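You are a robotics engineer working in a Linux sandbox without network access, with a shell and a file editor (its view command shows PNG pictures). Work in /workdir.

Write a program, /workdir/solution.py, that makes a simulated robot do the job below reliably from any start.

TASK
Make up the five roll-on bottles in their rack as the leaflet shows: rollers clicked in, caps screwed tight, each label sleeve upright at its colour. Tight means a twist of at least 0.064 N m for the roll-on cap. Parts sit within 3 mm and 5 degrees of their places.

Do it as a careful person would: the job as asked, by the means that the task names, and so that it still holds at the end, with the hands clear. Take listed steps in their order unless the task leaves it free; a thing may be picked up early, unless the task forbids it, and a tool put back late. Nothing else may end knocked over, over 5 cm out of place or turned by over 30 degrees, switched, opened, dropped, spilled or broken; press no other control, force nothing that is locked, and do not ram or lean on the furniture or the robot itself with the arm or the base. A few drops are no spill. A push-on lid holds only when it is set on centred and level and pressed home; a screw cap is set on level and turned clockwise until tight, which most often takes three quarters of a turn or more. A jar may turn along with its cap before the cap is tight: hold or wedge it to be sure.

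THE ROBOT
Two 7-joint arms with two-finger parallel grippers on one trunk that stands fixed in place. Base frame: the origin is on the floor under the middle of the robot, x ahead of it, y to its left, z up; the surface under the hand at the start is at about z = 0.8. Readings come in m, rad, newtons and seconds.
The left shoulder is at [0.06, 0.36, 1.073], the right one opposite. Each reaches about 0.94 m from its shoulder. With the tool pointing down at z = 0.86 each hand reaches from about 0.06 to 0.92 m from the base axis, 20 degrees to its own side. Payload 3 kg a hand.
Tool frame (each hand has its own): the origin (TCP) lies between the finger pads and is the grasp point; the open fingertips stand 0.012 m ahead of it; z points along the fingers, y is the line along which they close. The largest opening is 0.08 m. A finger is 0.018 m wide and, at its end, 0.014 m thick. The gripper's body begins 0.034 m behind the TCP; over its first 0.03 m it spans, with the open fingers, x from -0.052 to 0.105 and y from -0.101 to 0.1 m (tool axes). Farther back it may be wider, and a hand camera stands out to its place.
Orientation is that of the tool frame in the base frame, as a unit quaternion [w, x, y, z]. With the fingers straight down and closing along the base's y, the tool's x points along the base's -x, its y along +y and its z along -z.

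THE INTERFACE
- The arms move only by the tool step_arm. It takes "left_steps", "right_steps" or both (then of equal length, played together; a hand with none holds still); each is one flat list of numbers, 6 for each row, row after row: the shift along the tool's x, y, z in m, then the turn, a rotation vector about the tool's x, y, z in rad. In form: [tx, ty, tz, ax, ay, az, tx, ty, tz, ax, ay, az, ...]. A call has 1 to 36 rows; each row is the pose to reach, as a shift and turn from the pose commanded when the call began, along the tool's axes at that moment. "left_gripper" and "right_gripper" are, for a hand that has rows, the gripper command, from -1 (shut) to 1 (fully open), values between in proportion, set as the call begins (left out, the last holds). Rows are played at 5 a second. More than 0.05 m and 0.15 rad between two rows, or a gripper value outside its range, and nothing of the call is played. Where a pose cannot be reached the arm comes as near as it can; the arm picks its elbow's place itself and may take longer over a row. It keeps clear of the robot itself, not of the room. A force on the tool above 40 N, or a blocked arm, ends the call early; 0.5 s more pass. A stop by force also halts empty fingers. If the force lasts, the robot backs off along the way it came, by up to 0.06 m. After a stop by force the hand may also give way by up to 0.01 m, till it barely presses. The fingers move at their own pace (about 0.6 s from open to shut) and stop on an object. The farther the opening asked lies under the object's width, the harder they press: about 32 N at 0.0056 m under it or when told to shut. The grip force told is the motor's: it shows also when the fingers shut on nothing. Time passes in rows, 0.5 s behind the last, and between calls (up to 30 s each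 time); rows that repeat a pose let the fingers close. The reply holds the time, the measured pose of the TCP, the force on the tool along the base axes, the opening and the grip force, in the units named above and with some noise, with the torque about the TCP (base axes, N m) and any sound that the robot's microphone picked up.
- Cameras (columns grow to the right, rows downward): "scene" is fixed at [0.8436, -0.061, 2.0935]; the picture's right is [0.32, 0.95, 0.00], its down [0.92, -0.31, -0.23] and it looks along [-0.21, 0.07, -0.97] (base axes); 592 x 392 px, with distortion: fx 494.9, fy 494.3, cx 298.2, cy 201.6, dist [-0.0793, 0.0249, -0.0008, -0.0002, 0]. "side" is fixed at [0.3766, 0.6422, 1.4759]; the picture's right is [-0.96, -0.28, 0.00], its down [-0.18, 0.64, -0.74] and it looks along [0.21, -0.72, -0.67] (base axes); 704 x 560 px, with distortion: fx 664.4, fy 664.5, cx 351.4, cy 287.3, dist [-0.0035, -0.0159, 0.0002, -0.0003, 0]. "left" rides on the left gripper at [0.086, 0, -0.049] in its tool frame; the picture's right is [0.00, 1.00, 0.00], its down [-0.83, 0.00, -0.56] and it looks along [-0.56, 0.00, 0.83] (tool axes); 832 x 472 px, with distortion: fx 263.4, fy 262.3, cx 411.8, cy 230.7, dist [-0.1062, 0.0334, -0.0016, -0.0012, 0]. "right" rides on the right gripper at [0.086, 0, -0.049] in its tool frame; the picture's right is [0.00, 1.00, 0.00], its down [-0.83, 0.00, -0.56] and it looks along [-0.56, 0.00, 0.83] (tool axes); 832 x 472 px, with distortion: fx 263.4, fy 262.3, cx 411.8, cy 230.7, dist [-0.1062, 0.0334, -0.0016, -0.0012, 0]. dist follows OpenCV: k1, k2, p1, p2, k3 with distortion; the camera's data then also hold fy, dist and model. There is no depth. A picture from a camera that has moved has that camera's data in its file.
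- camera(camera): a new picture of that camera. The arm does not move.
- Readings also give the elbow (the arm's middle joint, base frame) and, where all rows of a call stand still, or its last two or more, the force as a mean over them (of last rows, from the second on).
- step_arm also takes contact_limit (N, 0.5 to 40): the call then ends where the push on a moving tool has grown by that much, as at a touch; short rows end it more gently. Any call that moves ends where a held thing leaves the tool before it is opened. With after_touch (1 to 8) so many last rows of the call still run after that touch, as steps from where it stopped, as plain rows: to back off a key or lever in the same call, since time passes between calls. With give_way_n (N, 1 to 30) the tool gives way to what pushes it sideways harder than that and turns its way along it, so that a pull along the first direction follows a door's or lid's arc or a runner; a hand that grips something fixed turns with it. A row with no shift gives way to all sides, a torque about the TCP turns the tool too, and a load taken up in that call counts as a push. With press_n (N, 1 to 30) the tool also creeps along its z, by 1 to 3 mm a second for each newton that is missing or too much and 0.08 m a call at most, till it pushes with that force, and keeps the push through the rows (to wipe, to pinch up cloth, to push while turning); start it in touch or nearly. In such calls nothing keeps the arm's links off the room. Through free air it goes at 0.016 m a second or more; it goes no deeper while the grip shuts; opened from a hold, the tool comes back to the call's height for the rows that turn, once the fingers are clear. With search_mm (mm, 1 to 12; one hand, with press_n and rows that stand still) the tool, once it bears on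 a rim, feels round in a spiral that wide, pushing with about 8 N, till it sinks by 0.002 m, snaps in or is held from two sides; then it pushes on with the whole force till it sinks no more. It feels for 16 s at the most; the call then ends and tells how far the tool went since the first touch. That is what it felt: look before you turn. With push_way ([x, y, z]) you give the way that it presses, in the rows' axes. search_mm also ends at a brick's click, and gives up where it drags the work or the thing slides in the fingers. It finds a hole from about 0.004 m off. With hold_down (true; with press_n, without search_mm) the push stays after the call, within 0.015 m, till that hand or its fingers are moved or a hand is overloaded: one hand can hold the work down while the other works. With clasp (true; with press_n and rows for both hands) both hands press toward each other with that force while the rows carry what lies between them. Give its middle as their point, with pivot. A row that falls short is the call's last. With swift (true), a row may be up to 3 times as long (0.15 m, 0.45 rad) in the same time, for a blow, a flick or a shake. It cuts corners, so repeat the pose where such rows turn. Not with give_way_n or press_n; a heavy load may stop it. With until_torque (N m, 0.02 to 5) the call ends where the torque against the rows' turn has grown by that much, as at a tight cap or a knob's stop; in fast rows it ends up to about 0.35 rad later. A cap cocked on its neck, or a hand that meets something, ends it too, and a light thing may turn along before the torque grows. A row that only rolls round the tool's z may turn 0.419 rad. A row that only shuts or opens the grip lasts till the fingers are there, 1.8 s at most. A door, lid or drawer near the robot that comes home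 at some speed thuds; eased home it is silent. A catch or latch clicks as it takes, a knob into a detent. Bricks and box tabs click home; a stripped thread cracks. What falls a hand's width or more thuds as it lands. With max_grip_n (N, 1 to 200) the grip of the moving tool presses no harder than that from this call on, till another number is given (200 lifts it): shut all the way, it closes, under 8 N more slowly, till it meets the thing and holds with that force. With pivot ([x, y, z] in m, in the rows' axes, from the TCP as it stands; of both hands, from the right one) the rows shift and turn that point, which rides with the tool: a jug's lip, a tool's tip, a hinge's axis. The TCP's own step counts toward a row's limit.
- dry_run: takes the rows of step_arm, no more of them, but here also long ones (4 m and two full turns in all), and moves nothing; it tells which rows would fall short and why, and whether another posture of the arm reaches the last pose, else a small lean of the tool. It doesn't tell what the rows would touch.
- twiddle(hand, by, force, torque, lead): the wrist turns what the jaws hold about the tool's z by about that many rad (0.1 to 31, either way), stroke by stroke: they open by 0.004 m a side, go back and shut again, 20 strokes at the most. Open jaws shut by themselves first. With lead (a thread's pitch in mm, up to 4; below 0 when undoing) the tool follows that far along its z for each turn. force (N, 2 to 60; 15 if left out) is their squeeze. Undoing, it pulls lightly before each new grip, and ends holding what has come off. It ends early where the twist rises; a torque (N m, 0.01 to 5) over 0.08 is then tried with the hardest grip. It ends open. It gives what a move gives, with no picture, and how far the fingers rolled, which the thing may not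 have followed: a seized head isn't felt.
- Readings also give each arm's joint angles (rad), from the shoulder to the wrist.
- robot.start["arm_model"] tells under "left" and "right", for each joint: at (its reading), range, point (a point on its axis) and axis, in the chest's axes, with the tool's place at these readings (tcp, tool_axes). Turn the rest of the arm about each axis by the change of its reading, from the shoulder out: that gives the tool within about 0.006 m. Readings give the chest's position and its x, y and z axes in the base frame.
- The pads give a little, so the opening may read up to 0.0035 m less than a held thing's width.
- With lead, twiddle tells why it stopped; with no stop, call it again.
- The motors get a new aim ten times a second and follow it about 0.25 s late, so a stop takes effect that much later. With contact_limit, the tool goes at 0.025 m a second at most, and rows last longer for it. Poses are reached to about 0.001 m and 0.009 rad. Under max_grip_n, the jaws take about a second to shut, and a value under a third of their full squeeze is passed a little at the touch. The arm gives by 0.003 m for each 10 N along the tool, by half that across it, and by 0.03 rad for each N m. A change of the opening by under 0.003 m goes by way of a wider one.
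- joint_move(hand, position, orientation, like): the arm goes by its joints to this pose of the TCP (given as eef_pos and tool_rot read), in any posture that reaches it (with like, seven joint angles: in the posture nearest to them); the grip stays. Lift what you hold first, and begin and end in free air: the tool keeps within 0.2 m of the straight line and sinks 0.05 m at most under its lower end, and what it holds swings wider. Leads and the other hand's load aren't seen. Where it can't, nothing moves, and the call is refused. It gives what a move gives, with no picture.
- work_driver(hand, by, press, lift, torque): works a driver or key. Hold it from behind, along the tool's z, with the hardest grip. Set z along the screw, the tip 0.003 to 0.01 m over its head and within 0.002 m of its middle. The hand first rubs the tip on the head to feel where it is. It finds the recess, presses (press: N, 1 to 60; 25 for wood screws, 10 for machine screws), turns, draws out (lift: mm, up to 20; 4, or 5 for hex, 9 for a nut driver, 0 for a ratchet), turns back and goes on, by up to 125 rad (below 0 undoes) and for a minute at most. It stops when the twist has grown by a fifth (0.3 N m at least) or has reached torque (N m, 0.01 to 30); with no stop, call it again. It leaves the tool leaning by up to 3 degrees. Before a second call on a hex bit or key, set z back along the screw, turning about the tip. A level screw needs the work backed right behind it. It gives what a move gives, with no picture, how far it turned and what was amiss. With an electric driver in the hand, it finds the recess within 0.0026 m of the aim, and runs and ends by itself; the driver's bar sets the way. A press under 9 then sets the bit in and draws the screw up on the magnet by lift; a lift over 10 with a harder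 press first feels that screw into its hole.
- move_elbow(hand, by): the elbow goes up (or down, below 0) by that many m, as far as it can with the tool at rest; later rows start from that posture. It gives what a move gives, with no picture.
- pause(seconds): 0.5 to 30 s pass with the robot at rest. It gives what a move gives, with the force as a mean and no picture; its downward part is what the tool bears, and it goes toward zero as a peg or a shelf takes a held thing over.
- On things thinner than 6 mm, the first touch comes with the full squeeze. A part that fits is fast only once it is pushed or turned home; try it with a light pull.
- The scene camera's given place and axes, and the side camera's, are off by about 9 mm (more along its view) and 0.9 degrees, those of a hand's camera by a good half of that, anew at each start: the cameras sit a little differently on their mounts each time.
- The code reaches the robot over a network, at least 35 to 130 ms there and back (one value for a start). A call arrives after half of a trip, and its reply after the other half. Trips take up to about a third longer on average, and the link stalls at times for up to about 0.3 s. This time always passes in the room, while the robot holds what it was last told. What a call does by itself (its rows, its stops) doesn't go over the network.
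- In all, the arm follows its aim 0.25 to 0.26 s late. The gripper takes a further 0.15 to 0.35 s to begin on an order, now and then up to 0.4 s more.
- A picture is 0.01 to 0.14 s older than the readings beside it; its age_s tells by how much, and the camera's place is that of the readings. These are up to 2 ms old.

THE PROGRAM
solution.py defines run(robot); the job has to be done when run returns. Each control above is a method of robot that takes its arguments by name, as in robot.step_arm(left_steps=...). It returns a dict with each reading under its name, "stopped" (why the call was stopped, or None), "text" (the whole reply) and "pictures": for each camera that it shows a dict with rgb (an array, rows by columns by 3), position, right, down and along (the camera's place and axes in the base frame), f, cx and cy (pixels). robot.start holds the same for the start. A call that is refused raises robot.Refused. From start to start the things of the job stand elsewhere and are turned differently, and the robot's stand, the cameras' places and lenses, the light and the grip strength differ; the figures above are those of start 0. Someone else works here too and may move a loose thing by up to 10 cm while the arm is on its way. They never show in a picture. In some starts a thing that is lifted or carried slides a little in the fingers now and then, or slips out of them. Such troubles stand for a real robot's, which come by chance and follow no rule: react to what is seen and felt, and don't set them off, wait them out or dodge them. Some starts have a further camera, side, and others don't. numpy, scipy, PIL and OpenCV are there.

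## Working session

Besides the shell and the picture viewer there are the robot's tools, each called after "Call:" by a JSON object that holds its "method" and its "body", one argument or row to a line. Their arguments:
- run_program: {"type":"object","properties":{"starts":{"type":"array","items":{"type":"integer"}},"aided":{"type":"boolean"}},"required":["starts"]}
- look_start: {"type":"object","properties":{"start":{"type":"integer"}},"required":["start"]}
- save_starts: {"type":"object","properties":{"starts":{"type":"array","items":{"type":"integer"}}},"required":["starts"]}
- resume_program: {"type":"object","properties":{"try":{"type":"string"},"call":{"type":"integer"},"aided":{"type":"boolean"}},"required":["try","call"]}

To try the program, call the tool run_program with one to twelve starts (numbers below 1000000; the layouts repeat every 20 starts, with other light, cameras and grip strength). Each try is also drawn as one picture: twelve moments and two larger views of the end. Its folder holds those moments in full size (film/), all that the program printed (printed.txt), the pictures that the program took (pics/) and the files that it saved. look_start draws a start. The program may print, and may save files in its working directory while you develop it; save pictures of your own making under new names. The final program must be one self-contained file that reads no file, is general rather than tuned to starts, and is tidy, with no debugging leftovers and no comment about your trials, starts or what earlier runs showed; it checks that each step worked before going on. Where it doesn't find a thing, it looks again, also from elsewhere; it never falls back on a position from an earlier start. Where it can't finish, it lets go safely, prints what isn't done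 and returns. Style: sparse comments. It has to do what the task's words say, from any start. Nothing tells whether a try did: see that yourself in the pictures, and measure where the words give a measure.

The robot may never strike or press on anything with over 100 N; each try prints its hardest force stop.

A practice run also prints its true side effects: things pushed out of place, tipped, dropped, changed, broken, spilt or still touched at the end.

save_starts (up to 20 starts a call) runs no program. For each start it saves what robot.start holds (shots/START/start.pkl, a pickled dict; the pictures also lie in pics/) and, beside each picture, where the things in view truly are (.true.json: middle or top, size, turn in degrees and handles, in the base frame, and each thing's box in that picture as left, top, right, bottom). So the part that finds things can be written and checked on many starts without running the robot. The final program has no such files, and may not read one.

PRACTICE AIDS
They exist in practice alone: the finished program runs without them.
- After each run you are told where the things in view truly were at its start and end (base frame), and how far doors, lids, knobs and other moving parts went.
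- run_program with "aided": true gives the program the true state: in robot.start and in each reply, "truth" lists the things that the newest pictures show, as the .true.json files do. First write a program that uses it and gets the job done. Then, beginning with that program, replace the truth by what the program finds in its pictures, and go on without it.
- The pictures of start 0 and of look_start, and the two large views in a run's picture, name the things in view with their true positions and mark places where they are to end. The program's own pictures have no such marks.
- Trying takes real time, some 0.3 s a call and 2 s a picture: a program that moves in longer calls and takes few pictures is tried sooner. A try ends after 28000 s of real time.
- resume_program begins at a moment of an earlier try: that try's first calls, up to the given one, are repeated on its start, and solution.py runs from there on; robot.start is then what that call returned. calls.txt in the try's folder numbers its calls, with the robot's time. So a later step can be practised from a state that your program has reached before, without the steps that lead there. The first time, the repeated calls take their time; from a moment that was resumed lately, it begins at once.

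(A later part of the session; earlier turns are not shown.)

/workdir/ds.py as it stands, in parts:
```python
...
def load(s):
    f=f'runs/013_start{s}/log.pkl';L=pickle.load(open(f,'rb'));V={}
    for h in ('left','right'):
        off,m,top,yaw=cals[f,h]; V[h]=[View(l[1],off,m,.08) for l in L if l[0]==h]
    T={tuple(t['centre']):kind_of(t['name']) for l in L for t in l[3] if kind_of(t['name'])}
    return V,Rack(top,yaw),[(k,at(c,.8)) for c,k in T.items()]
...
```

```bash
cd /workdir && sed -n 1060,1340p solution.py
```

```text
        self.surveys, self.just_surveyed, self.upset = -1, True, False

    @property
    def table(self):
        return self.bench.table if self.bench else TABLE_ABOUT

    def other(self, hand):
        return self.hands[hand is self.hands[0]]

    def safe_height(self, hand, lean=0.0):
        hanging = max(TIP, hand.load.surface()[:, 2].max()) if hand.load else TIP
        tallest = MOUTHS["sleeve"] if self.bench and any(self.bench.placed) else SHAPES["bottle"].height
        return self.table + tallest + 15 * MM + hanging + 0.03 * max(abs(hand.pose.lean), abs(lean))

    def rise(self, hand):
        if hand.place[2] < self.safe_height(hand) - 5 * MM:
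            hand.go(hand.pose.at_height(self.safe_height(hand)))

    def cross(self, hand, goal, gap=None):
        """Go up, across and gently down to the goal."""
        start, safe = hand.pose, self.safe_height(hand, goal.lean)
        ends = [pose.at_height(max(safe, pose.place[2])) for pose in (start, goal)]
        straightened = [Pose(end.place, end.yaw) for end in ends if abs(end.lean) > 0.4]
        hand.go(ends[0], *straightened, ends[1], gap=gap)
        if goal.place[2] < safe and hand.lower(goal, step=5 * MM):
            raise Setback(f"something is in the {hand.name} hand's way")

    def park(self, hand):
        if np.linalg.norm(hand.place - hand.home.place) > 0.02:
            self.cross(hand, hand.home)

    def travel(self, hand, goal, gap=None):
        self.park(self.other(hand))
        self.active = hand
        self.cross(hand, goal, gap)

    def look_from(self, hand, place, yaw=0.0, lean=0.0):
        self.travel(hand, hand.within_reach(Pose(np.array(place), yaw, lean)), None if hand.load else WIDE)
        return hand.look()

    def sweep(self, hand):
        x, z, yaw = SWEEPS[self.surveys % len(SWEEPS)]
        return [self.look_from(hand, [x, hand.side * y, self.table + z], hand.side * yaw) for y in (0.35, 0.21, 0.07)]

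    def feel_rack(self, hand, rack):
        """Touch the rack's top with the shut fingers to learn its height."""
        spot = min(rack.world([[-0.09, 0, 0], [0.09, 0, 0]]), key=lambda point: apart(point, hand.shoulder))
        self.travel(hand, Pose(spot + UP * (TIP + 0.02)), 0)
        touched = hand.lower(Pose(spot + UP * (TIP - 0.02)))
        if not touched:
            raise Setback("the rack is not where it was seen")
        return Rack(at(rack.top, hand.place[2] - TIP), rack.yaw)

    def get_bearings(self):
        """Find the rack, calibrate both hand cameras on it and take stock of the table."""
        views, close_views, height = [], [], None
        self.surveys += 1
        for hand in self.hands:
            hand.mount = np.zeros(6)
            sweep = self.sweep(hand)
            rack = search_rack(sweep, height or TABLE_ABOUT + RACK_HEIGHT)
            if rack is None:
                raise Setback("the rack is not in sight")
            if height is None:
                rack = self.feel_rack(hand, rack)
                height = rack.top[2]
            close = [self.look_from(hand, rack.top + shift, yaw, lean) for shift, yaw, lean in CALIBRATION_VIEWS]
            rack = calibrate(close + sweep[-1:], rack)
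            if rack is None:
                raise Setback("the views of the rack do not agree")
            views, close_views = views + sweep, close_views + close
        self.bench = Bench(rack, close_views)
        self.bench.find_parts(views, fallen_too=False)
        if self.bench.missing():
            self.survey()

    def view_rack(self, hand):
        return self.look_from(hand, self.bench.rack.top + [-0.03, 0.04 * hand.side, 0.14], 0, -0.15)

    def survey(self):
        self.surveys += 1
        views = []
        for hand in [self.active] if self.active.load else [self.active, self.other(self.active)]:
            views += self.sweep(hand) + [self.view_rack(hand)]
        required(self.bench.find_rack(views), "the rack is not in sight")
        self.bench.find_parts(views, fallen_too=True)
        self.bench.review_rack(views)
        self.just_surveyed = True

    def plan(self, hand, load, goal, least=3 * MM, full_rack=None):
        """The roomiest pose that has the load at the goal, with the least margin asked for; or None."""
        obstacles, best, found = self.bench.obstacles(goal, full_rack), -np.inf, None
        for pose in sorted(map(hand.unwound, poses_holding(load, goal)), key=lambda pose: abs(pose.yaw)):
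            twist = 3 * MM * abs(pose.yaw)
            if AMPLE_ROOM - twist > best and hand.works_at(pose, least - 6 * MM):
                room = clearance(pose, opening(load), obstacles, self.table)
                worth = min(room, AMPLE_ROOM) - twist - 4 * max(0, 3 * MM - room)
                if room > least and worth > best:
                    best, found = worth, pose
        return found

    def plan_grasp(self, hand, part, least=3 * MM):
        return next((load for load in grasps_for(part) if self.plan(hand, load, part, least)), None)

    def plan_insertion(self, hand, load, step, hole, least=1.5 * MM):
        """The pose in which to let go of a part at its hole; a sleeve slides the last of the way by itself."""
        seat = self.bench.seated(step, hole)
        poses = (self.plan(hand, load, seat.moved(UP * short), least) for short in RELEASE_SHORT[step])
        return next(filter(None, poses), None)

    def plan_spot(self, hand, load, near, taker, rack=None):
        """A free place to stand the load, or else to lay it, at which the taker can grip it in the best way."""
        rack, obstacles = rack or self.bench.rack, self.bench.obstacles(Part(load.kind, near))
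        axes = [UP] if load.axis[2] < -0.7 else HEADINGS if load.axis[2] < 0.83 else [-UP]
        for spot, axis in product(self.bench.free_spots(near), axes):
            goal = resting(load.kind, spot, axis)
            if rack.distance(spot) > 0.04 and taker.reaches(Pose(goal.middle), 0.01) \
                    and goal.distance(obstacles).min() > 5 * MM and self.plan(hand, load, goal, 5 * MM) \
                    and self.plan(taker, grasps_for(goal)[0], goal, 5 * MM, rack):
                return goal
        raise Setback("there is no free spot on the table")

    def vantage(self, hand, part, grip):
        """The pose over a grip, turned aside if a taller neighbour would hide the part from the camera."""
        place = at(grip.place, self.safe_height(hand, grip.lean))
        poses = [Pose(place, grip.yaw + turn, grip.lean) for turn in (0, 0.6, -0.6, 1.2, -1.2)]
        clear = (pose for pose in poses if hand.reaches(pose, -0.01) and not self.bench.hides(pose.eye, part))
        return next(clear, poses[0])

    def sight(self, hand, part):
        """Look at a loose part from above, note exactly where it is, and make sure of its neighbours."""
        view = hand.look()
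        found, match = locate([view], part, self.bench.parts(part))
        if match < (0.45 if apart(found.foot, part.foot) < 2 * MM else 0.65):
            self.bench.loose.remove(part)
            raise Setback(f"the {part.name} is not where it was seen")
        mistaken = self.bench.is_reversed([view], found)
        found = found.reversed() if mistaken else found
        part.foot, part.axis = found.foot, found.axis
        required(not mistaken, f"the {part.name} is the other way round")
        if not self.just_surveyed and self.bench.disturbed(view, part.foot):
            raise Setback("things have been moved")
        self.just_surveyed = False

    def pick(self, hand, part, load):
        def aim():
            return required(self.plan(hand, load, part, 0), f"there is no room to grip the {part.name}")

        self.travel(hand, self.vantage(hand, part, aim()), opening(load))
        self.sight(hand, part)
        pose = aim()
        above = pose.at_height(part.surface()[:, 2].max() + TIP + 8 * MM)
        hand.go(pose.at_height(hand.place[2]), above)
        hand.settle(above, MM)
        if hand.lower(pose, step=4 * MM):
            pose = pose.at_height(hand.place[2] + MM)
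        view = hand.look()
        match = locate([view], part, self.bench.parts(part), 3 * MM)[1]
        if match < 0.1 and not self.bench.hides(view.eye, part):
            self.bench.loose.remove(part)
            raise Setback(f"the {part.name} is not between the fingers")
        if pose.to_world(load).foot[2] > part.foot[2] + 5 * MM:
            self.bench.bumps += [hand.place + hand.axes @ [0, side * (hand.gap / 2 + 9 * MM), TIP] for side in (-1, 1)]
            raise Setback(f"something is in the way at the {part.name}")
        if part.kind in HUES and part.upright and not self.bench.hides(view.eye, part):
            self.bench.prints.setdefault(part.kind, lettering(view, part))
        hand.settle(pose, 0.5 * MM)
        hand.grip(0)
        hand.load = load.moved((hand.pose.to_tool(part).middle - load.middle) * [1, 0, 1])
        self.bench.loose.remove(part)
        self.bench.bumps = []
        hand.check_grip()
        self.bench.ground = np.vstack([self.bench.ground, part.surface()])

    def inspect(self, hand):
        """Measure with both cameras how the load sits in the fingers."""
        helper = self.other(hand)
        place = np.array([self.bench.rack.top[0] - 0.11, 0.06 * hand.side, self.safe_height(hand) + 0.01])
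        self.travel(hand, Pose(place, -0.8 * hand.side))
        self.cross(helper, Pose(place + [0, -0.19 * hand.side, 0.03], 1.5 * hand.side), WIDE)
        hand.play(np.zeros((1, 6)))
        views = [hand.look(), helper.look()]
        slid, swung = locate_slid(views, hand.carried, hand.axes), locate_swung(views, hand.carried, hand.axes)
        found, match = swung if swung[1] > slid[1] + 0.1 else slid
        if match > 0.55:
            hand.load = hand.pose.to_tool(found)
            hand.load.foot[1] -= hand.load.middle[1]

    def has_room(self, hand, pose, gap, part):
        return hand.reaches(pose, -8 * MM) and clearance(pose, gap, self.bench.obstacles(part), self.table) > 2 * MM

    def open_wide(self, hand, part):
        """A pad can catch on a part, so open as wide as there is room for and give it time to come free."""
        gaps = opening(hand.load or part) + np.array([6.5, 8.5, 12.5, 17.5]) * MM
        gap = max((gap for gap in gaps if self.has_room(hand, hand.pose, gap, part)), default=gaps[0])
        hand.load = None
        hand.play(np.zeros((10, 6)), gap)

    def set_down(self, hand, goal):
        def aim():
            return required(self.plan(hand, hand.load, goal, MM), f"there is no room to set the {goal.name} down")

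        self.travel(hand, aim().shifted(UP * 0.02))
        if not hand.track_load(hand.look()):
            self.inspect(hand)
            self.travel(hand, aim().shifted(UP * 0.02))
        hand.lower(hand.pose.shifted(goal.foot - hand.carried.foot - UP * 3 * MM), 2)
        if hand.carried.foot[2] > goal.foot[2] + 8 * MM:
            raise Setback("the spot is not free")
        self.open_wide(hand, goal)
        self.bench.loose.append(goal)

    def relay(self, hand, part, taker, rack=None):
        load = required(self.plan_grasp(hand, part) or self.plan_grasp(hand, part, 0.5 * MM),
                        f"there is no room to grip the {part.name}")
        goal = self.plan_spot(hand, load, part.foot, taker, rack)
        self.pick(hand, part, load)
        self.set_down(hand, goal)

    def hover(self, hand, step, hole):
        """Bring the load over its hole, allowing for slides and for a moved rack; gives the pose for letting go."""
        for attempt in range(4):
            pose = required(self.plan_insertion(hand, hand.load, step, hole), f"there is no room to put in the {step}")
            foot = pose.to_world(hand.load).foot
            self.travel(hand, pose.shifted(UP * (self.table + MOUTHS[step] + 0.018 - foot[2])))
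            view = hand.look()
            required(self.bench.find_rack([view]), "the rack is not in sight")
            if not hand.track_load(view) and attempt == 0:
                self.inspect(hand)
            elif apart(self.bench.rack.hole(hole), foot) < 4 * MM:
                return pose.shifted(at(self.bench.rack.hole(hole), foot[2]) - pose.to_world(hand.load).foot)
        raise Setback("the rack keeps moving")

    def insert(self, hand, step, hole):
        mouth = self.table + MOUTHS[step]
        for nudges in (NUDGES[[0, 0]], NUDGES):
            pose = self.hover(hand, step, hole)
            bottom = pose.to_world(hand.load).foot
            for nudge in nudges:
                aim = pose.shifted(bottom + spin(pose.yaw) @ nudge - pose.to_world(hand.load).foot)
                entry = aim.shifted(UP * (mouth + 2.5 * MM - bottom[2]))
                if not hand.lower(entry):
                    hand.settle(entry)
                    touched = hand.lower(aim.shifted(UP * (0 if step == "sleeve" else -5 * MM)))
                    required(touched or step in ("bottle", "sleeve"), f"nothing bears the {step}")
                if hand.carried.foot[2] > bottom[2] + 2.5 * MM:
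                    hand.track_load(hand.look())
                if hand.carried.foot[2] < bottom[2] + 3.5 * MM:
                    return
                hand.go(hand.pose.shifted(UP * max(3 * MM, mouth + 5 * MM - hand.carried.foot[2])))
            self.inspect(hand)
        raise Setback(f"the {step} does not go in")

    def press_top(self, hand, seat, force):
        """Press on a part with the shut fingers; gives how far it stands proud of its seat."""
        home = Pose(seat.along(seat.shape.height + TIP), hand.pose.yaw)
        hand.go(hand.pose.at_height(home.place[2] + 0.014), home.shifted(UP * 0.014))
        hand.grip(0)
        hand.lower(home.shifted(UP * -(6 + force) * MM), force)
        required(hand.place[2] > home.place[2] - 2.5 * MM, f"the {seat.name} is not in its place")
        return hand.place[2] - home.place[2]

    def click_roller(self, hand, seat):
        for force in (12, 22, 32):
            proud = self.press_top(hand, seat, force)
            if (proud < 1.2 * MM and "snap" in hand.sounds) or (proud < 0.8 * MM and force > 20):
                return
        raise Setback("the roller does not click in")

    def turn_cap(self, hand, seat, proud, angle):
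        """Turn the cap in strokes, pressing so that the bottle stays put; tells whether the twist rose."""
        def free(yaw):
            return self.has_room(hand, Pose(seat.along(CAP_GRIP), yaw), opening(seat), seat)

        way, total, stopped = np.sign(angle), 0.0, None
        first, last = (side * 0.1 * next((k for k in range(17) if not free(side * 0.1 * (k + 1))), 17)
                       for side in (way, -way))
        required(abs(first - last) > 0.5, "there is no room to turn the cap")
        while abs(total) < abs(angle) and not stopped:
            start = Pose(seat.along(CAP_GRIP + np.clip(proud - MM - CAP_LEAD * total, 0, CAP_TRAVEL)), first)
            if abs(hand.gap - opening(seat)) > 2 * MM:
```

```bash
cd /workdir && sed -n 1340,1590p solution.py
```

```text
            if abs(hand.gap - opening(seat)) > 2 * MM:
                hand.grip(opening(seat))
            if hand.place[2] > start.place[2] + 8 * MM:
                required(not hand.lower(Pose(start.place, hand.pose.yaw)), "the fingers miss the cap")
            hand.go(start)
            hand.settle(start, 0.45 * MM)
            hand.grip(0)
            required(hand.gap > seat.shape.radius * 1.7, "the cap is not on its bottle")
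            stroke = first - last - 0.2 * way
            press = CAP_PRESS * (1.3 if way < 0 else 1 if proud - CAP_LEAD * (total + stroke) < 1.5 * MM else 0.5)
            stopped = hand.twist(stroke, 0.2, press, CAP_TORQUE * (2 - way))
            if way > 0 and "torque" in (stopped or ""):
                stopped = hand.twist(np.clip(hand.pose.yaw - last, 0.2, 0.4), 0.05, CAP_PRESS, CAP_TORQUE)
            total += first - hand.pose.yaw
            if hand.place[2] < start.place[2] - CAP_LEAD * (first - hand.pose.yaw) - 3.5 * MM:
                self.free_cap(hand, seat)
        self.open_wide(hand, seat)
        return "torque" in (stopped or "")

    def free_cap(self, hand, seat):
        """The rim of a cap that has slid up between the pads can lodge behind one: push the open fingers past it."""
        def free(yaw):
            return all(self.has_room(hand, Pose(seat.along(2 * MM), yaw - turn), gap, seat) for turn in (0, 0.2))

        gap = opening(seat) + 8 * MM
        yaw = min(filter(free, np.arange(-1.5, 1.6, 0.1)), key=lambda yaw: abs(yaw - hand.pose.yaw), default=0.7)
        hand.grip(opening(seat))
        hand.go(Pose(hand.place, yaw))
        hand.grip(gap)
        hand.twist(0.2, 0.03, 29, 1)
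        hand.go(Pose(seat.along(CAP_GRIP), hand.pose.yaw))

    def tighten_cap(self, hand, hole, just_placed):
        seat = self.bench.seated("cap", hole)
        proud = CAP_TRAVEL if just_placed else self.press_top(hand, seat, 3)
        if not just_placed:
            self.look_at_hole(hand, hole)
            if proud > CAP_DOWN:
                self.turn_cap(hand, seat, proud, min(proud - CAP_TRAVEL, 0) / CAP_LEAD - 2)
                self.look_at_hole(hand, hole)
                seat, proud = self.bench.seated("cap", hole), CAP_TRAVEL
        required(self.turn_cap(hand, seat, proud, proud / CAP_LEAD + 2 * np.pi), "the cap does not come tight")
        required(self.press_top(hand, seat, 3) < CAP_DOWN, "the cap has seized before it is down")

    def look_at_hole(self, hand, hole):
        self.travel(hand, Pose(at(self.bench.rack.hole(hole), self.safe_height(hand))), 0.05)
        view = hand.look()
        required(self.bench.find_rack([view]), "the rack is not in sight")
        return view

    def finish(self, hand, step, hole, just_placed=False):
        """Make a placed part fast and see that it sits right."""
        if not just_placed:
            hand.sounds = ""
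            self.look_at_hole(hand, hole)
        seat = self.bench.seated(step, hole)
        if step == "roller":
            self.click_roller(hand, seat)
        elif step == "cap":
            self.tighten_cap(hand, hole, just_placed)
        elif step == "bottle" and not just_placed:
            required(self.press_top(hand, seat, 4) < 2.5 * MM, "the bottle does not go down")
        elif step == "sleeve" and not just_placed:
            rim = Pose(seat.along(seat.shape.height + TIP), required(self.plan_insertion(
                hand, grasp_of(seat.kind), step, hole), "there is no room to push the sleeve down").yaw)
            self.travel(hand, rim.shifted(UP * 0.05), 2 * SHAPES["cap"].radius + 2 * MM)
            hand.settle(rim.shifted(UP * 0.047))
            hand.lower(rim, 6)
        match = self.bench.seat_match([self.look_at_hole(hand, hole)], step, hole)
        felt = step in ("roller", "cap") or (step == "bottle" and not just_placed)
        required(match > (0.17 if felt else 0.4), f"the {seat.name} does not look right")
        self.bench.finished.add((step, hole))

    def install(self, hand, part, load, step, hole):
        self.pick(hand, part, load)
        hand.sounds = ""
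        self.insert(hand, step, hole)
        hand.release()
        self.bench.note_placed(step, hole)
        self.finish(hand, step, hole, just_placed=True)

    def serves(self, hand, rack, hole, spare=0.0):
        return hand.works_at(Pose(rack.hole(hole) + UP * 0.06), spare)

    def in_reach(self, rack, spare):
        return all(any(self.serves(hand, rack, hole, spare) for hand in self.hands)
                   and self.bench.leaflet.distance(rack.hole(hole)) > 0.03 + spare for hole in HOLES)

    def pull_rack(self, cramped=()):
        """Slide the rack the least distance that brings every hole within reach and gives the cramped parts room."""
        bench = self.bench
        shifts = sorted(grid((-0.06, -0.04), (0, 0.04), 2 * MM, 0).reshape(-1, 3), key=np.linalg.norm)
        goals = (Rack(bench.rack.top + shift, bench.rack.yaw) for shift in shifts)
        goals = (goal for goal in goals if all(goal.distance(part.middle) > 0.045 for part in cramped))
        goal = required(next((goal for goal in goals if self.in_reach(goal, 0.01)), None), "the rack is out of reach")
        if self.relay_any(self.shut_in_by(goal), goal):
            return

        def hold(hole):
            if hole % 1:
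                return Pose(bench.rack.hole(hole) + UP * 3 * MM, wrap(2 * bench.rack.yaw + np.pi) / 2)
            return Pose(bench.rack.hole(hole) + UP * (0.062 if "cap" in bench.placed[hole] else 0.04), 0.3)

        # Pinch the wood between two holes, or else take hold of a bottle that stands in one.
        holds = [hole for hole in (2, 1, 3, 0, 4) if bench.placed[hole]] or [1.5, 2.5, 0.5, 3.5]
        hole, hand = required(next(((hole, hand) for hole in holds for hand in self.hands
                                    if hand.reaches(hold(hole), -4 * MM)), None), "the rack is out of reach")
        gap, lift = (HOLE_PITCH - 14 * MM, UP * 0.013) if hole % 1 else (opening(grasp_of("bottle")), UP * 0.035)
        self.travel(hand, hold(hole).shifted(UP * 0.05), gap)
        bench.find_rack([hand.look()])
        if apart(hold(hole).place, hand.place) > 5 * MM:
            raise Setback("the rack has been moved")
        hand.go(hold(hole).shifted(lift))
        hand.settle(hold(hole).shifted(lift))
        if hand.lower(hold(hole)):
            raise Setback("the fingers miss their hold on the rack")
        hand.grip(0)
        hand.follow(hand.pose.way_to(hold(hole).shifted(goal.top - bench.rack.top), 4 * MM, 0.1), contact_limit=15)
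        hand.grip(gap)
        self.rise(hand)
        bench.rack = goal
        bench.find_rack([hand.look()])

    def relay_any(self, parts, rack=None):
        """Move the first of these parts that can be gripped to a free spot; tells whether there was one."""
        for least, part in product((3 * MM, 0.5 * MM), parts):
            for hand in sorted(self.hands, key=lambda hand: apart(hand.shoulder, part.foot)):
                if self.plan_grasp(hand, part, least):
                    self.relay(hand, part, hand, rack)
                    return True
        return False

    def shut_in_by(self, rack):
        """The loose parts that are in this rack's way, or could not be gripped once it is full."""
        def free(part):
            return part.kind == "bottle" or any(self.plan(hand, load, part, 3 * MM, rack)
                                                for load in grasps_for(part)[:3] for hand in self.hands)

        return [part for part in self.bench.loose if rack.distance(part.middle) < 0.09 and (
            not free(part) or (rack is not self.bench.rack and rack.distance(part.surface()).min() < 6 * MM))]

    def takers(self, hole):
        hands = [hand for hand in self.hands if self.serves(hand, self.bench.rack, hole)]
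        return sorted(hands, key=lambda hand: apart(hand.shoulder, self.bench.rack.hole(hole)))

    def advance(self, step):
        """Put one more part of this step in its place, or bring one to the hand that can."""
        bench, choices = self.bench, []
        wanted = {hole: bench.seated(step, hole).kind for hole in HOLES if (step, hole) in bench.to_do()}
        parts = required([part for part in bench.loose if part.kind in wanted.values()], f"a {step} is missing")
        for part in parts:
            grasps = {hand: load for hand in self.hands if (load := self.plan_grasp(hand, part))}
            for hole in [hole for hole, kind in wanted.items() if kind == part.kind]:
                takers = self.takers(hole)
                for (hand, load), taker in product(grasps.items(), takers):
                    cost = 8 * (taker is not hand) + 20 * apart(load.axis, UP) + len(grasps) + len(takers) \
                        + 0.5 * (hand is not self.active) + apart(taker.shoulder, bench.rack.hole(hole)) \
                        - apart(self.other(hand).shoulder, part.foot)
                    choices.append((cost, hand, part, load, taker, hole))
        if not choices:
            bench.bumps = []
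            crowd = sorted(bench.loose, key=lambda other: apart(other.middle, parts[0].middle))
            crowd = [other for other in crowd if apart(other.middle, parts[0].surface()).min() < 0.04]
            if not self.relay_any(crowd):
                required(0 < bench.rack.distance(parts[0].middle) < 0.04, f"a {step} is out of reach")
                self.pull_rack(parts[:1])
            return
        _, hand, part, load, taker, hole = min(choices, key=lambda choice: choice[0])
        if taker is hand and (load.axis[2] == -1 or self.plan_insertion(hand, load, step, hole, 3 * MM)):
            self.install(hand, part, load, step, hole)
        else:
            self.relay(hand, part, taker if part.upright else hand)

    def act(self):
        bench, to_do = self.bench, self.bench.to_do()
        step = to_do[0][0] if to_do else None
        unfinished = [hole for hole in HOLES if (step, hole) in to_do and step in bench.placed[hole]]
        if not to_do:
            self.survey()
        elif not self.in_reach(bench.rack, 0 if any(bench.placed) else 6 * MM):
            self.pull_rack()
        elif unfinished:
            self.finish(self.takers(unfinished[0])[0], step, unfinished[0])
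        elif step != "bottle" or not self.relay_any(self.shut_in_by(bench.rack)):
            self.advance(step)

    def recover(self):
        """Look at the table afresh, put down what is still in the hand and lift a sleeve off a fallen roller."""
        hand = self.active
        if hand.load is None and hand.gap > 5 * MM:
            hand.grip(hand.gap + 4 * MM)
        self.survey()
        if hand.load:
            self.set_down(hand, self.plan_spot(hand, hand.load, hand.place, hand))
            self.survey()
        if self.relay_any(self.bench.hideouts):
            self.survey()

    def persist(self, action, remaining):
        """Repeat the action until nothing remains, recovering from setbacks for as long as there is progress."""
        least, failures = remaining(), 0
        while remaining() and failures < PATIENCE:
            try:
                if self.upset and self.bench:
                    self.recover()
                self.upset = False
                action()
                failures += 0.25
            except (Setback, ValueError) as setback:
                print(f"Setback: {setback}.")
                self.upset, failures = True, failures + 1
            if remaining() < least:
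                least, failures = remaining(), 0

    def assemble(self):
        """Work through the steps; if some bottles are stuck at one, make up the others and then come back to them."""
        def remaining():
            return len(self.bench.to_do()) or not self.just_surveyed

        self.persist(self.act, remaining)
        left = self.bench.to_do()
        for deferred in ({hole for step, hole in left if step == left[0][0]}, set()):
            self.bench.deferred = deferred
            self.persist(self.act, remaining)

    def withdraw(self):
        """Put down whatever is still held and take the hands clear."""
        for hand in (self.other(self.active), self.active):
            with suppress(Setback):
                if hand.load:
                    hand.lower(hand.pose.at_height(self.table + TIP))
                    hand.release()
            with suppress(Setback):
                self.park(hand)

    def work(self):
        self.persist(self.get_bearings, lambda: self.bench is None)
        if self.bench:
            self.assemble()
        self.withdraw()
        if self.bench is None:
            print("Not done: the rack was not found, so no bottle is made up.")
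        elif self.bench.to_do():
            print("Not done:", ", ".join(f"{step} at {self.bench.colours[hole]}" for step, hole in self.bench.to_do()))
        else:
            print("All five bottles are made up.")


def run(robot):
    Job(robot).work()
```

```bash
cd /workdir && cat > tmp/sheet.py <<'E'
import sys,glob,cv2,numpy as np,json
d,a,b=sys.argv[1],int(sys.argv[2]),int(sys.argv[3])
fs=[f for f in sorted(glob.glob(f'runs/{d}/pics/*.png'),key=lambda x:int(x.split('/')[-1].split('_')[0])) if a<=int(f.split('/')[-1].split('_')[0])<=b]
ims=[]
for f in fs[:12]:
    im=cv2.rotate(cv2.imread(f),cv2.ROTATE_180)[30:330,190:650].copy()
    cv2.putText(im,f.split('/')[-1][:-4],(5,20),0,.6,(255,255,0),2);ims.append(im)
while len(ims)%4: ims.append(ims[0]*0)
cv2.imwrite('tmp/sheet.png',np.vstack([np.hstack(ims[k:k+4]) for k in range(0,len(ims),4)]))
E
python - <<'E'
import glob,json
for d in ['040_start235']:
    fs=sorted(glob.glob(f'/workdir/runs/{d}/pics/*.json'),key=lambda x:int(x.split('/')[-1].split('_')[0]))
    out=[]
    for f in fs:
        j=json.load(open(f)); p=j['position']
        out.append(f"{f.split('/')[-1][:5]}:{int(p[2]*1000)}")
    print(' '.join(out))
E
grep -v "step_arm$\|camera$" runs/040_start235/calls.txt | head
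```

```text
000_l:1162 000_s:1779 000_s:1399 000_r:1129 003_l:1033 006_l:1039 008_l:1037 015_l:974 017_l:973 020_l:1022 022_l:973 025_l:965 027_l:1014 030_l:1013 033_l:1016 040_l:975 042_l:974 045_l:1020 047_l:975 050_l:962 054_r:1018 056_r:1017 059_r:1020 062_r:977 064_r:978 067_r:1024 069_r:977 072_r:967 076_l:941 081_l:894 089_l:940 100_l:968 103_l:971 106_l:1004 108_l:1007 110_l:1007 113_l:1026 116_r:1009 118_r:1008 121_r:1010 123_r:1029 128_l:969 133_l:895 140_l:939 147_l:968 149_l:970 152_l:1035 155_l:1036 157_l:1033 159_l:1026 163_r:1037 165_r:1043 169_r:1040 171_r:1029 176_l:968 180_l:889 187_l:1016 189_l:1015 191_l:1017 193_l:1023 196_r:1020 198_r:1018 200_r:1018 203_r:1028 206_r:979 209_r:897 215_r:943 225_r:973 228_r:971 233_r:897 239_r:943 247_r:923 254_r:972 257_r:972 261_r:895 268_r:944 279_r:972 281_r:971 286_r:870 291_r:962 305_r:971 308_l:967 315_l:868 319_l:963 332_l:968 336_l:969 340_l:865 349_l:962 361_l:970 363_l:968 367_l:868 372_l:962 382_l:969 385_l:969 389_l:866 394_l:961 407_l:970 409_l:968 413_l:874 423_l:982 478_l:968 481_r:972 485_r:877 490_r:986 537_r:973 539_r:971 543_r:876 548_r:987 602_r:973 604_r:970 609_r:874 617_r:985 670_r:972 673_l:955 676_l:855 682_l:965 741_l:969 743_l:970 747_l:869 755_l:985 760_l:970 762_l:969 765_l:870 769_l:984 777_l:966 784_l:969 786_l:971 789_l:868 793_l:983 799_l:970 801_l:967 805_l:870 810_l:984 820_l:969 822_l:970 826_l:869 831_l:983 841_l:969 843_l:1007 845_l:1006 847_l:1006 849_l:1024 852_r:1007 854_r:1009 857_r:1009 859_r:1033
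```

```bash
cd /workdir && python - 040_start235 76 189 < tmp/sheet.py && python - <<'E'
import glob,cv2,numpy as np
d='/workdir/runs/040_start235/pics/'
ims=[]
for k in [76,81,89,100,103,128,133,140,147,149,176,180,193,206,209,215]:
    f=glob.glob(d+f'{k:03d}_*.png')[0]
    im=cv2.rotate(cv2.imread(f),cv2.ROTATE_180)[30:330,190:650].copy()
    im=(255*(im/255)**.75).astype(np.uint8)
    cv2.putText(im,f.split('/')[-1][:-4],(5,20),0,.6,(255,255,0),2);ims.append(im)
cv2.imwrite('/workdir/tmp/sheet.png',np.vstack([np.hstack(ims[k:k+4]) for k in range(0,len(ims),4)]))
E
```

```text
(no output)
```

View /workdir/tmp/sheet.png

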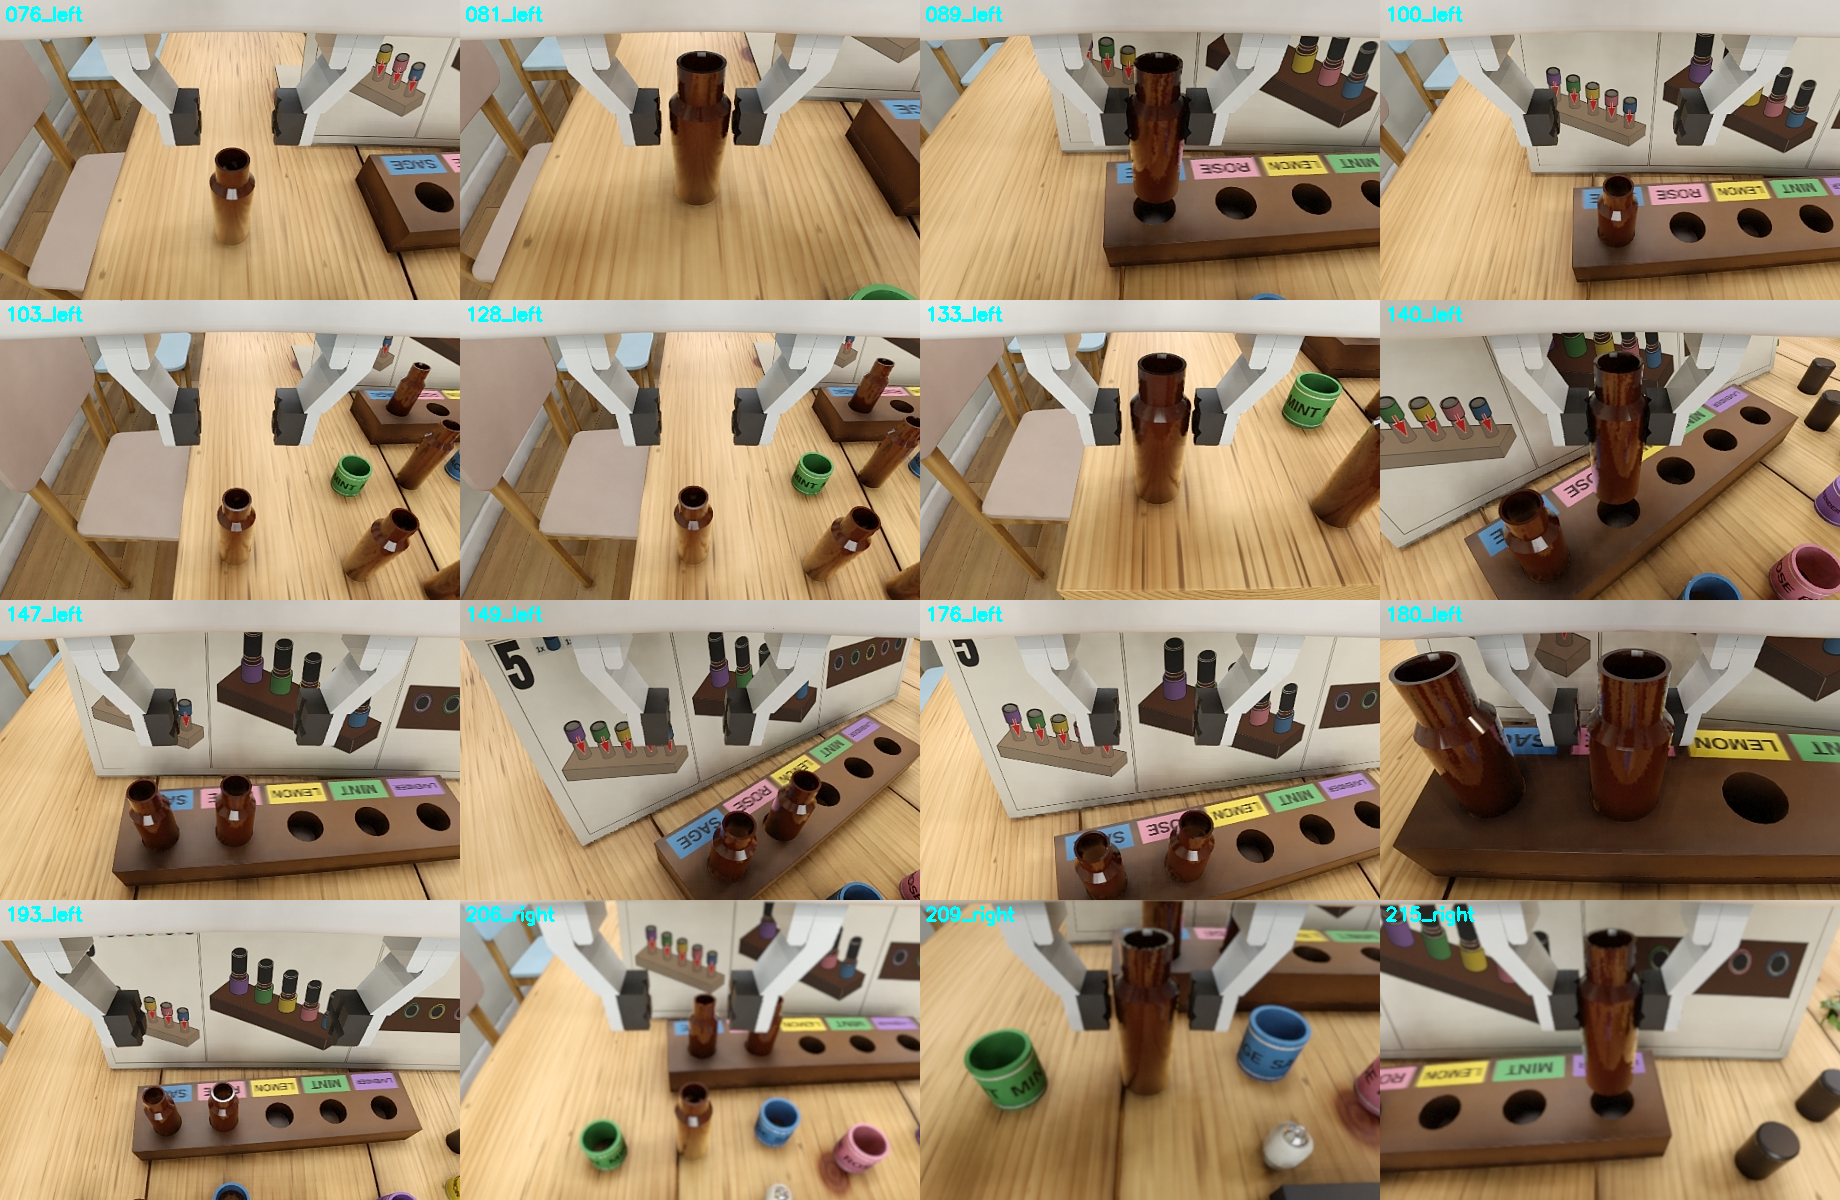

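```bash
cd /workdir && sed -n 375,632p solution.py
```

```text
        self.flank = np.array(flank)

    def radius_at(self, height):
        return np.interp(height, self.outline[:, 1], self.outline[:, 0])


SLEEVE = Shape([(14.5, 0), (14.5, 26)], [(14.5, 0), (14.5, 26), (12.5, 26)], grip=24, agreement=0.8)
SHAPES = {
    "bottle": Shape([(10.6, 0), (12, 1.5), (12, 51.6), (9.5, 57), (9.5, 68)], [(11.4, 1), (12, 51.6), (7.3, 68)],
                    grip=48, agreement=0.66),
    "roller": Shape([(5.1, 0), (6.3, 2), (6.3, 7.9), (7.8, 8), (7.8, 17.4), (6.5, 20.7), (4.5, 21.1), (4, 22),
                     (3.3, 22.8), (2.4, 23.4), (0.9, 24)], [(5.1, 0), (7.8, 8), (4.9, 20.7)],
                    grip=20.5, agreement=0.77),
    "cap": Shape([(11.8, 0), (12, 30.5), (10.5, 32)], [(11.8, 0), (12, 30.5), (10.5, 32)], grip=26.5, agreement=0.8),
    **{colour: SLEEVE for colour in HUES},
}
FREEDOM = np.diag([MM] * 3 + [0.05] * 3)


@dataclass(eq=False)
class Part:
    kind: str
    foot: np.ndarray
    axis: np.ndarray = field(default_factory=UP.copy)

    @property
    def shape(self):
        return SHAPES[self.kind]

    @property
    def name(self):
        return f"{self.kind} sleeve" if self.kind in HUES else self.kind

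    @property
    def standing(self):
        return abs(self.axis[2]) > 0.9

    @property
    def upright(self):
        return self.axis[2] > 0.9

    @property
    def middle(self):
        return self.along(self.shape.height / 2)

    def along(self, height):
        return self.foot + self.axis * height

    def moved(self, shift, turn=(0, 0, 0)):
        axis = turned(turn) @ self.axis
        return Part(self.kind, self.middle + shift - axis * self.shape.height / 2, axis)

    def reversed(self):
        return Part(self.kind, self.along(self.shape.height), -self.axis)

    def distance(self, points):
        offset = points - self.foot
        height = offset @ self.axis
        radial = np.linalg.norm(offset - height[..., None] * self.axis, axis=-1) - self.shape.radius_at(height)
        return np.maximum(radial, np.maximum(-height, height - self.shape.height))

    def overlaps(self, other):
        return self.distance(np.vstack([other.surface(), other.middle])).min() < -3 * MM

    def hides(self, eye, points, margin=1.5 * MM):
        rays = unit(points - eye)
        nearest = rays @ (self.middle - eye)
        size = np.hypot(self.shape.height / 2, self.shape.radius) + margin
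        close = np.sum((self.middle - eye) ** 2) - nearest ** 2 < size ** 2
        depths = np.minimum(nearest[close, None] + np.linspace(-size, size, 30),
                            np.linalg.norm(points[close] - eye, axis=-1, keepdims=True))
        close[close] = (self.distance(eye + rays[close, None] * depths[..., None]) < margin).any(-1)
        return close

    def around(self, eye, angles):
        """Directions square to the axis, at the given angles from the side that faces the eye."""
        side = unit(np.cross(self.axis, eye - self.foot))[..., None, :]
        return np.cos(angles)[:, None] * np.cross(side, self.axis) + np.sin(angles)[:, None] * side

    def surface(self):
        radial = self.around(self.foot + [0.3, 0.2, 1], np.arange(12) * np.pi / 6)
        heights = np.linspace(0, self.shape.height - MM, int(self.shape.height / (12 * MM)) + 2)
        return np.vstack([self.along(z + MM) + self.shape.radius_at(z) * radial for z in heights])

    def contour(self, eye):
        """Points of the edges seen from the eye, with their tangents and outward directions."""
        above = (eye - self.foot) @ self.axis
        away = np.linalg.norm(eye - self.along(above))
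        r, z, dr, dz = self.shape.flank.T
        cosine = (r + dr / dz * (above - z)) / away
        r, z, dr, dz = np.tile(self.shape.flank[abs(cosine) < 1], (2, 1)).T[..., None]
        radial = self.around(eye, np.outer([-1, 1], np.arccos(cosine[abs(cosine) < 1])).ravel())
        edges = [(self.along(z) + r * radial, dr * radial + dz * self.axis, dz * radial - dr * self.axis)]
        radial = self.around(eye, np.arange(20) * np.pi / 10)
        edges += [(self.along(z) + r * radial, np.cross(self.axis, radial), radial) for r, z in self.shape.rims]
        points, tangents, outward = map(np.concatenate, zip(*edges))
        seen = ~self.hides(eye, points, -0.3 * MM)
        return points[seen], tangents[seen], outward[seen]

    def patches(self, eye):
        """Points on the side that faces the eye, and points just beside the part."""
        heights = np.repeat([0.25, 0.5, 0.75, 0.95], 4) * self.shape.height
        radii = self.shape.radius_at(heights)[:, None]
        core = self.foot[..., None, :] + heights[:, None] * self.axis
        return (core + (radii - 1.2 * MM) * self.around(eye, np.tile([-0.9, -0.3, 0.3, 0.9], 4)),
                core[..., ::2, :] + (self.shape.radius + 6 * MM) * self.around(eye, np.tile([-1.57, 1.57], 4)))


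def resting(kind, spots, axis):
    shape = SHAPES[kind]
    return Part(kind, spots + UP * (shape.height / 2 if axis[2] else shape.radius) - axis * shape.height / 2, axis)


def colour_match(views, part, others=(), doubt=1):
    """How much the part's place, and the place beside it, have the part's colour."""
    total, weight = [0, 0], [0, 0]
    for view in views:
        for k, points in enumerate(part.patches(view.eye)):
            seen = view.shows(points, others)
            total[k] = total[k] + (view.sample(part.kind, view.project(points)) * seen).sum(-1)
            weight[k] = weight[k] + seen.sum(-1)
    return total[0] / (weight[0] + doubt), total[1] / (weight[1] + 1)


def visible_contours(views, part, others):
    for view in views:
        points, tangents, outward = part.contour(view.eye)
        seen = view.shows(points, others)
        if seen.mean() > 0.25:
            yield view, points[seen], *view.across(points[seen], tangents[seen], outward[seen])


def alignments(views, part, shifts, others, count):
    """The part shifted to the few places where its edges meet the most contrast, each with its score."""
    contrast = [np.zeros((len(shifts), 1))]
    for view, points, _, across in visible_contours(views, part, others):
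        pixels = view.project(points + shifts[:, None])
        step = view.sample("rgb", pixels + 1.2 * across) - view.sample("rgb", pixels - 1.2 * across)
        contrast.append(np.sqrt(np.minimum(np.linalg.norm(step, axis=-1), 90)))
    colour = colour_match(views, Part(part.kind, part.foot + shifts, part.axis))[0]
    score = np.hstack(contrast).mean(1) * (0.5 + colour)
    for _ in range(count):
        best = shifts[score.argmax()]
        yield score.max(), part.moved(best)
        score[np.linalg.norm(shifts - best, axis=1) < 2.5 * MM] = 0


def fit_part(views, part, freedom, others=()):
    """Fit the part's edges; each row of freedom is an allowed shift and turn. A true match scores about 1."""
    for reach in (3, 2, 1.5):
        edges = [(view, points, across, *view.edges(pixels, across, reach))
                 for view, points, pixels, across in visible_contours(views, part, others)]
        if sum(edge[4].sum() for edge in edges) < 10:
            return part, 0.0

        def errors(x):
            change = x[:-1] @ freedom
            turn, middle = turned(change[3:]), part.middle
            return np.concatenate([
                ((view.project((points - middle) @ turn.T + middle + change[:3]) - found) * across).sum(1)[good] + x[-1]
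                for view, points, across, found, good in edges] + [x[:-1] * 0.05, x[-1:] * 2])

        fit = least_squares(errors, np.zeros(len(freedom) + 1), loss="cauchy", f_scale=reach / 4, max_nfev=15)
        part = part.moved(*np.split(fit.x[:-1] @ freedom, 2))
    return part, (abs(fit.fun[:-len(fit.x)]) < 0.7).sum() / sum(len(edge[1]) for edge in edges) / part.shape.agreement


def best_fit(views, part, shifts, turns, freedom, others=(), count=3):
    """The best match among the part's present pose and the most promising of the shifted and turned ones."""
    guesses = [guess for turn in turns for guess in alignments(views, part.moved(0, turn), shifts, others, count)]
    fits = []
    for guess in [part] * (count > 1) + [guess for _, guess in sorted(guesses, key=lambda pair: -pair[0])[:count]]:
        found, agreement = fit_part(views, guess, freedom, others)
        inside, beside = colour_match(views, found, others)
        fits.append((found, agreement * ramp(inside - 0.5 * beside, 0.05, 0.3)))
    return max(fits, key=lambda fit: fit[1] - 0.12 * ramp(np.linalg.norm(fit[0].foot - part.foot), MM, 3 * MM))


def locate(views, part, others=(), span=9 * MM, count=3):
    """The part's exact place on the table near the given one, and how well it matches there."""
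    shifts = grid((-span, -span), (span, span), span / 7, 0).reshape(-1, 3)
    shifts += np.outer(shifts @ part.axis, part.axis) * part.shape.height / 0.07
    turns, freedom = ((0,), FREEDOM[:2]) if part.standing else ((-0.15, 0, 0.15), FREEDOM[[0, 1, 5]])
    return best_fit(views, part, shifts, np.outer(turns, UP), freedom, others, count)


def locate_slid(views, part, tool):
    """The pose of a part that may have slid down between the pads of a tool with these axes."""
    shifts = np.outer(np.arange(-14, 3, 0.5) * MM, UP)
    return best_fit(views, part, shifts, np.zeros((1, 3)), np.array([FREEDOM[2], tool[:, 1] @ FREEDOM[:3]]), count=6)


def locate_swung(views, part, tool):
    """The pose of a part that may have shifted and swung any way between the pads."""
    shifts = grid((-14 * MM, -14 * MM), (14 * MM, 14 * MM), MM, 0).reshape(-1, 3)[:, [0, 2, 1]] @ tool.T
    turns = np.outer(np.linspace(-0.6, 0.6, 17), tool[:, 1])
    return best_fit(views, part, shifts, turns, np.vstack([FREEDOM[:3], tool[:, 1] @ FREEDOM[3:]]))


def candidates(views, kind, spots, axes, count, others=(), backdrop=()):
    """The likeliest poses of a part among the spots, by the colour that the views show there and the backdrop lacks."""
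    shape = SHAPES[kind]
    front = [[-0.7 * shape.radius, 0, z * (shape.height if axes[0][2] else 2 * shape.radius)] for z in (0.3, 0.8)]
    spots = spots[mean_likeness(views, kind, spots[:, None] + front, others) > 0.2]
    scores = np.zeros((len(axes), len(spots)))
    for way, axis in enumerate(axes):
        part, doubt = resting(kind, spots, axis), 8 if backdrop else 1
        inside, beside = colour_match(views, part, others, doubt)
        old_inside, old_beside = colour_match(backdrop, part, others, doubt)
        scores[way] = inside - old_inside - 0.8 * np.maximum(beside - old_beside, 0)
    for _ in range(count):
        if not scores.size or scores.max() < 0.2:
            break
        way, spot = np.unravel_index(scores.argmax(), scores.shape)
        yield resting(kind, spots[spot], axes[way])
        scores[np.ix_(np.array(axes) @ axes[way] > 0.5, apart(spots, spots[spot]) < 18 * MM)] = 0


def lettering(view, sleeve):
    """The print on the third of a sleeve that faces the camera, which holds its word once."""
    radial = sleeve.around(view.eye, np.arange(-32, 32) * np.pi / 96)
    points = sleeve.along(np.linspace(7, 19, 25)[:, None, None] * MM) + sleeve.shape.radius * radial
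    shade = view.sample("rgb", view.project(points)).mean(-1) + 1
    shade /= shade[[0, 1, -2, -1]].mean(0)
    shade -= shade.mean(1, keepdims=True)
    return shade / (np.linalg.norm(shade) + 1e-9)


def resemblance(print_a, print_b):
    return max((print_a * np.roll(print_b, shift, (0, 1))).sum() for shift in product(range(-3, 4), range(64)))


def holds_roller(views, sleeve):
    overhead = max(views, key=lambda view: unit(view.eye - sleeve.middle)[2])
    return mean_likeness([overhead], "roller", sleeve.middle + UP * 2 * MM + np.array(HEADINGS) * 4 * MM) > 0.15


def closedness(view, cap, others):
    """Above zero if the cap's top shows an even face, below zero if it shows a hollow."""
    top = cap.along(cap.shape.height)
    face = top + np.vstack([r * MM * cap.around(view.eye, np.arange(12) * np.pi / 6) for r in (2.5, 5, 7.5)])
    facing = unit(view.eye - top) @ cap.axis
    dim, bright = np.percentile(view.sample("rgb", view.project(face)).mean(-1), (10, 90)) + 0.5
    return (dim / bright - 0.55) * max(0, facing - 0.3) * view.shows(face, others).all()


class Setback(Exception):
    """A step did not go as planned."""


def required(found, complaint):
    if not found:
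        raise Setback(complaint)
    return found


@dataclass
class Pose:
```

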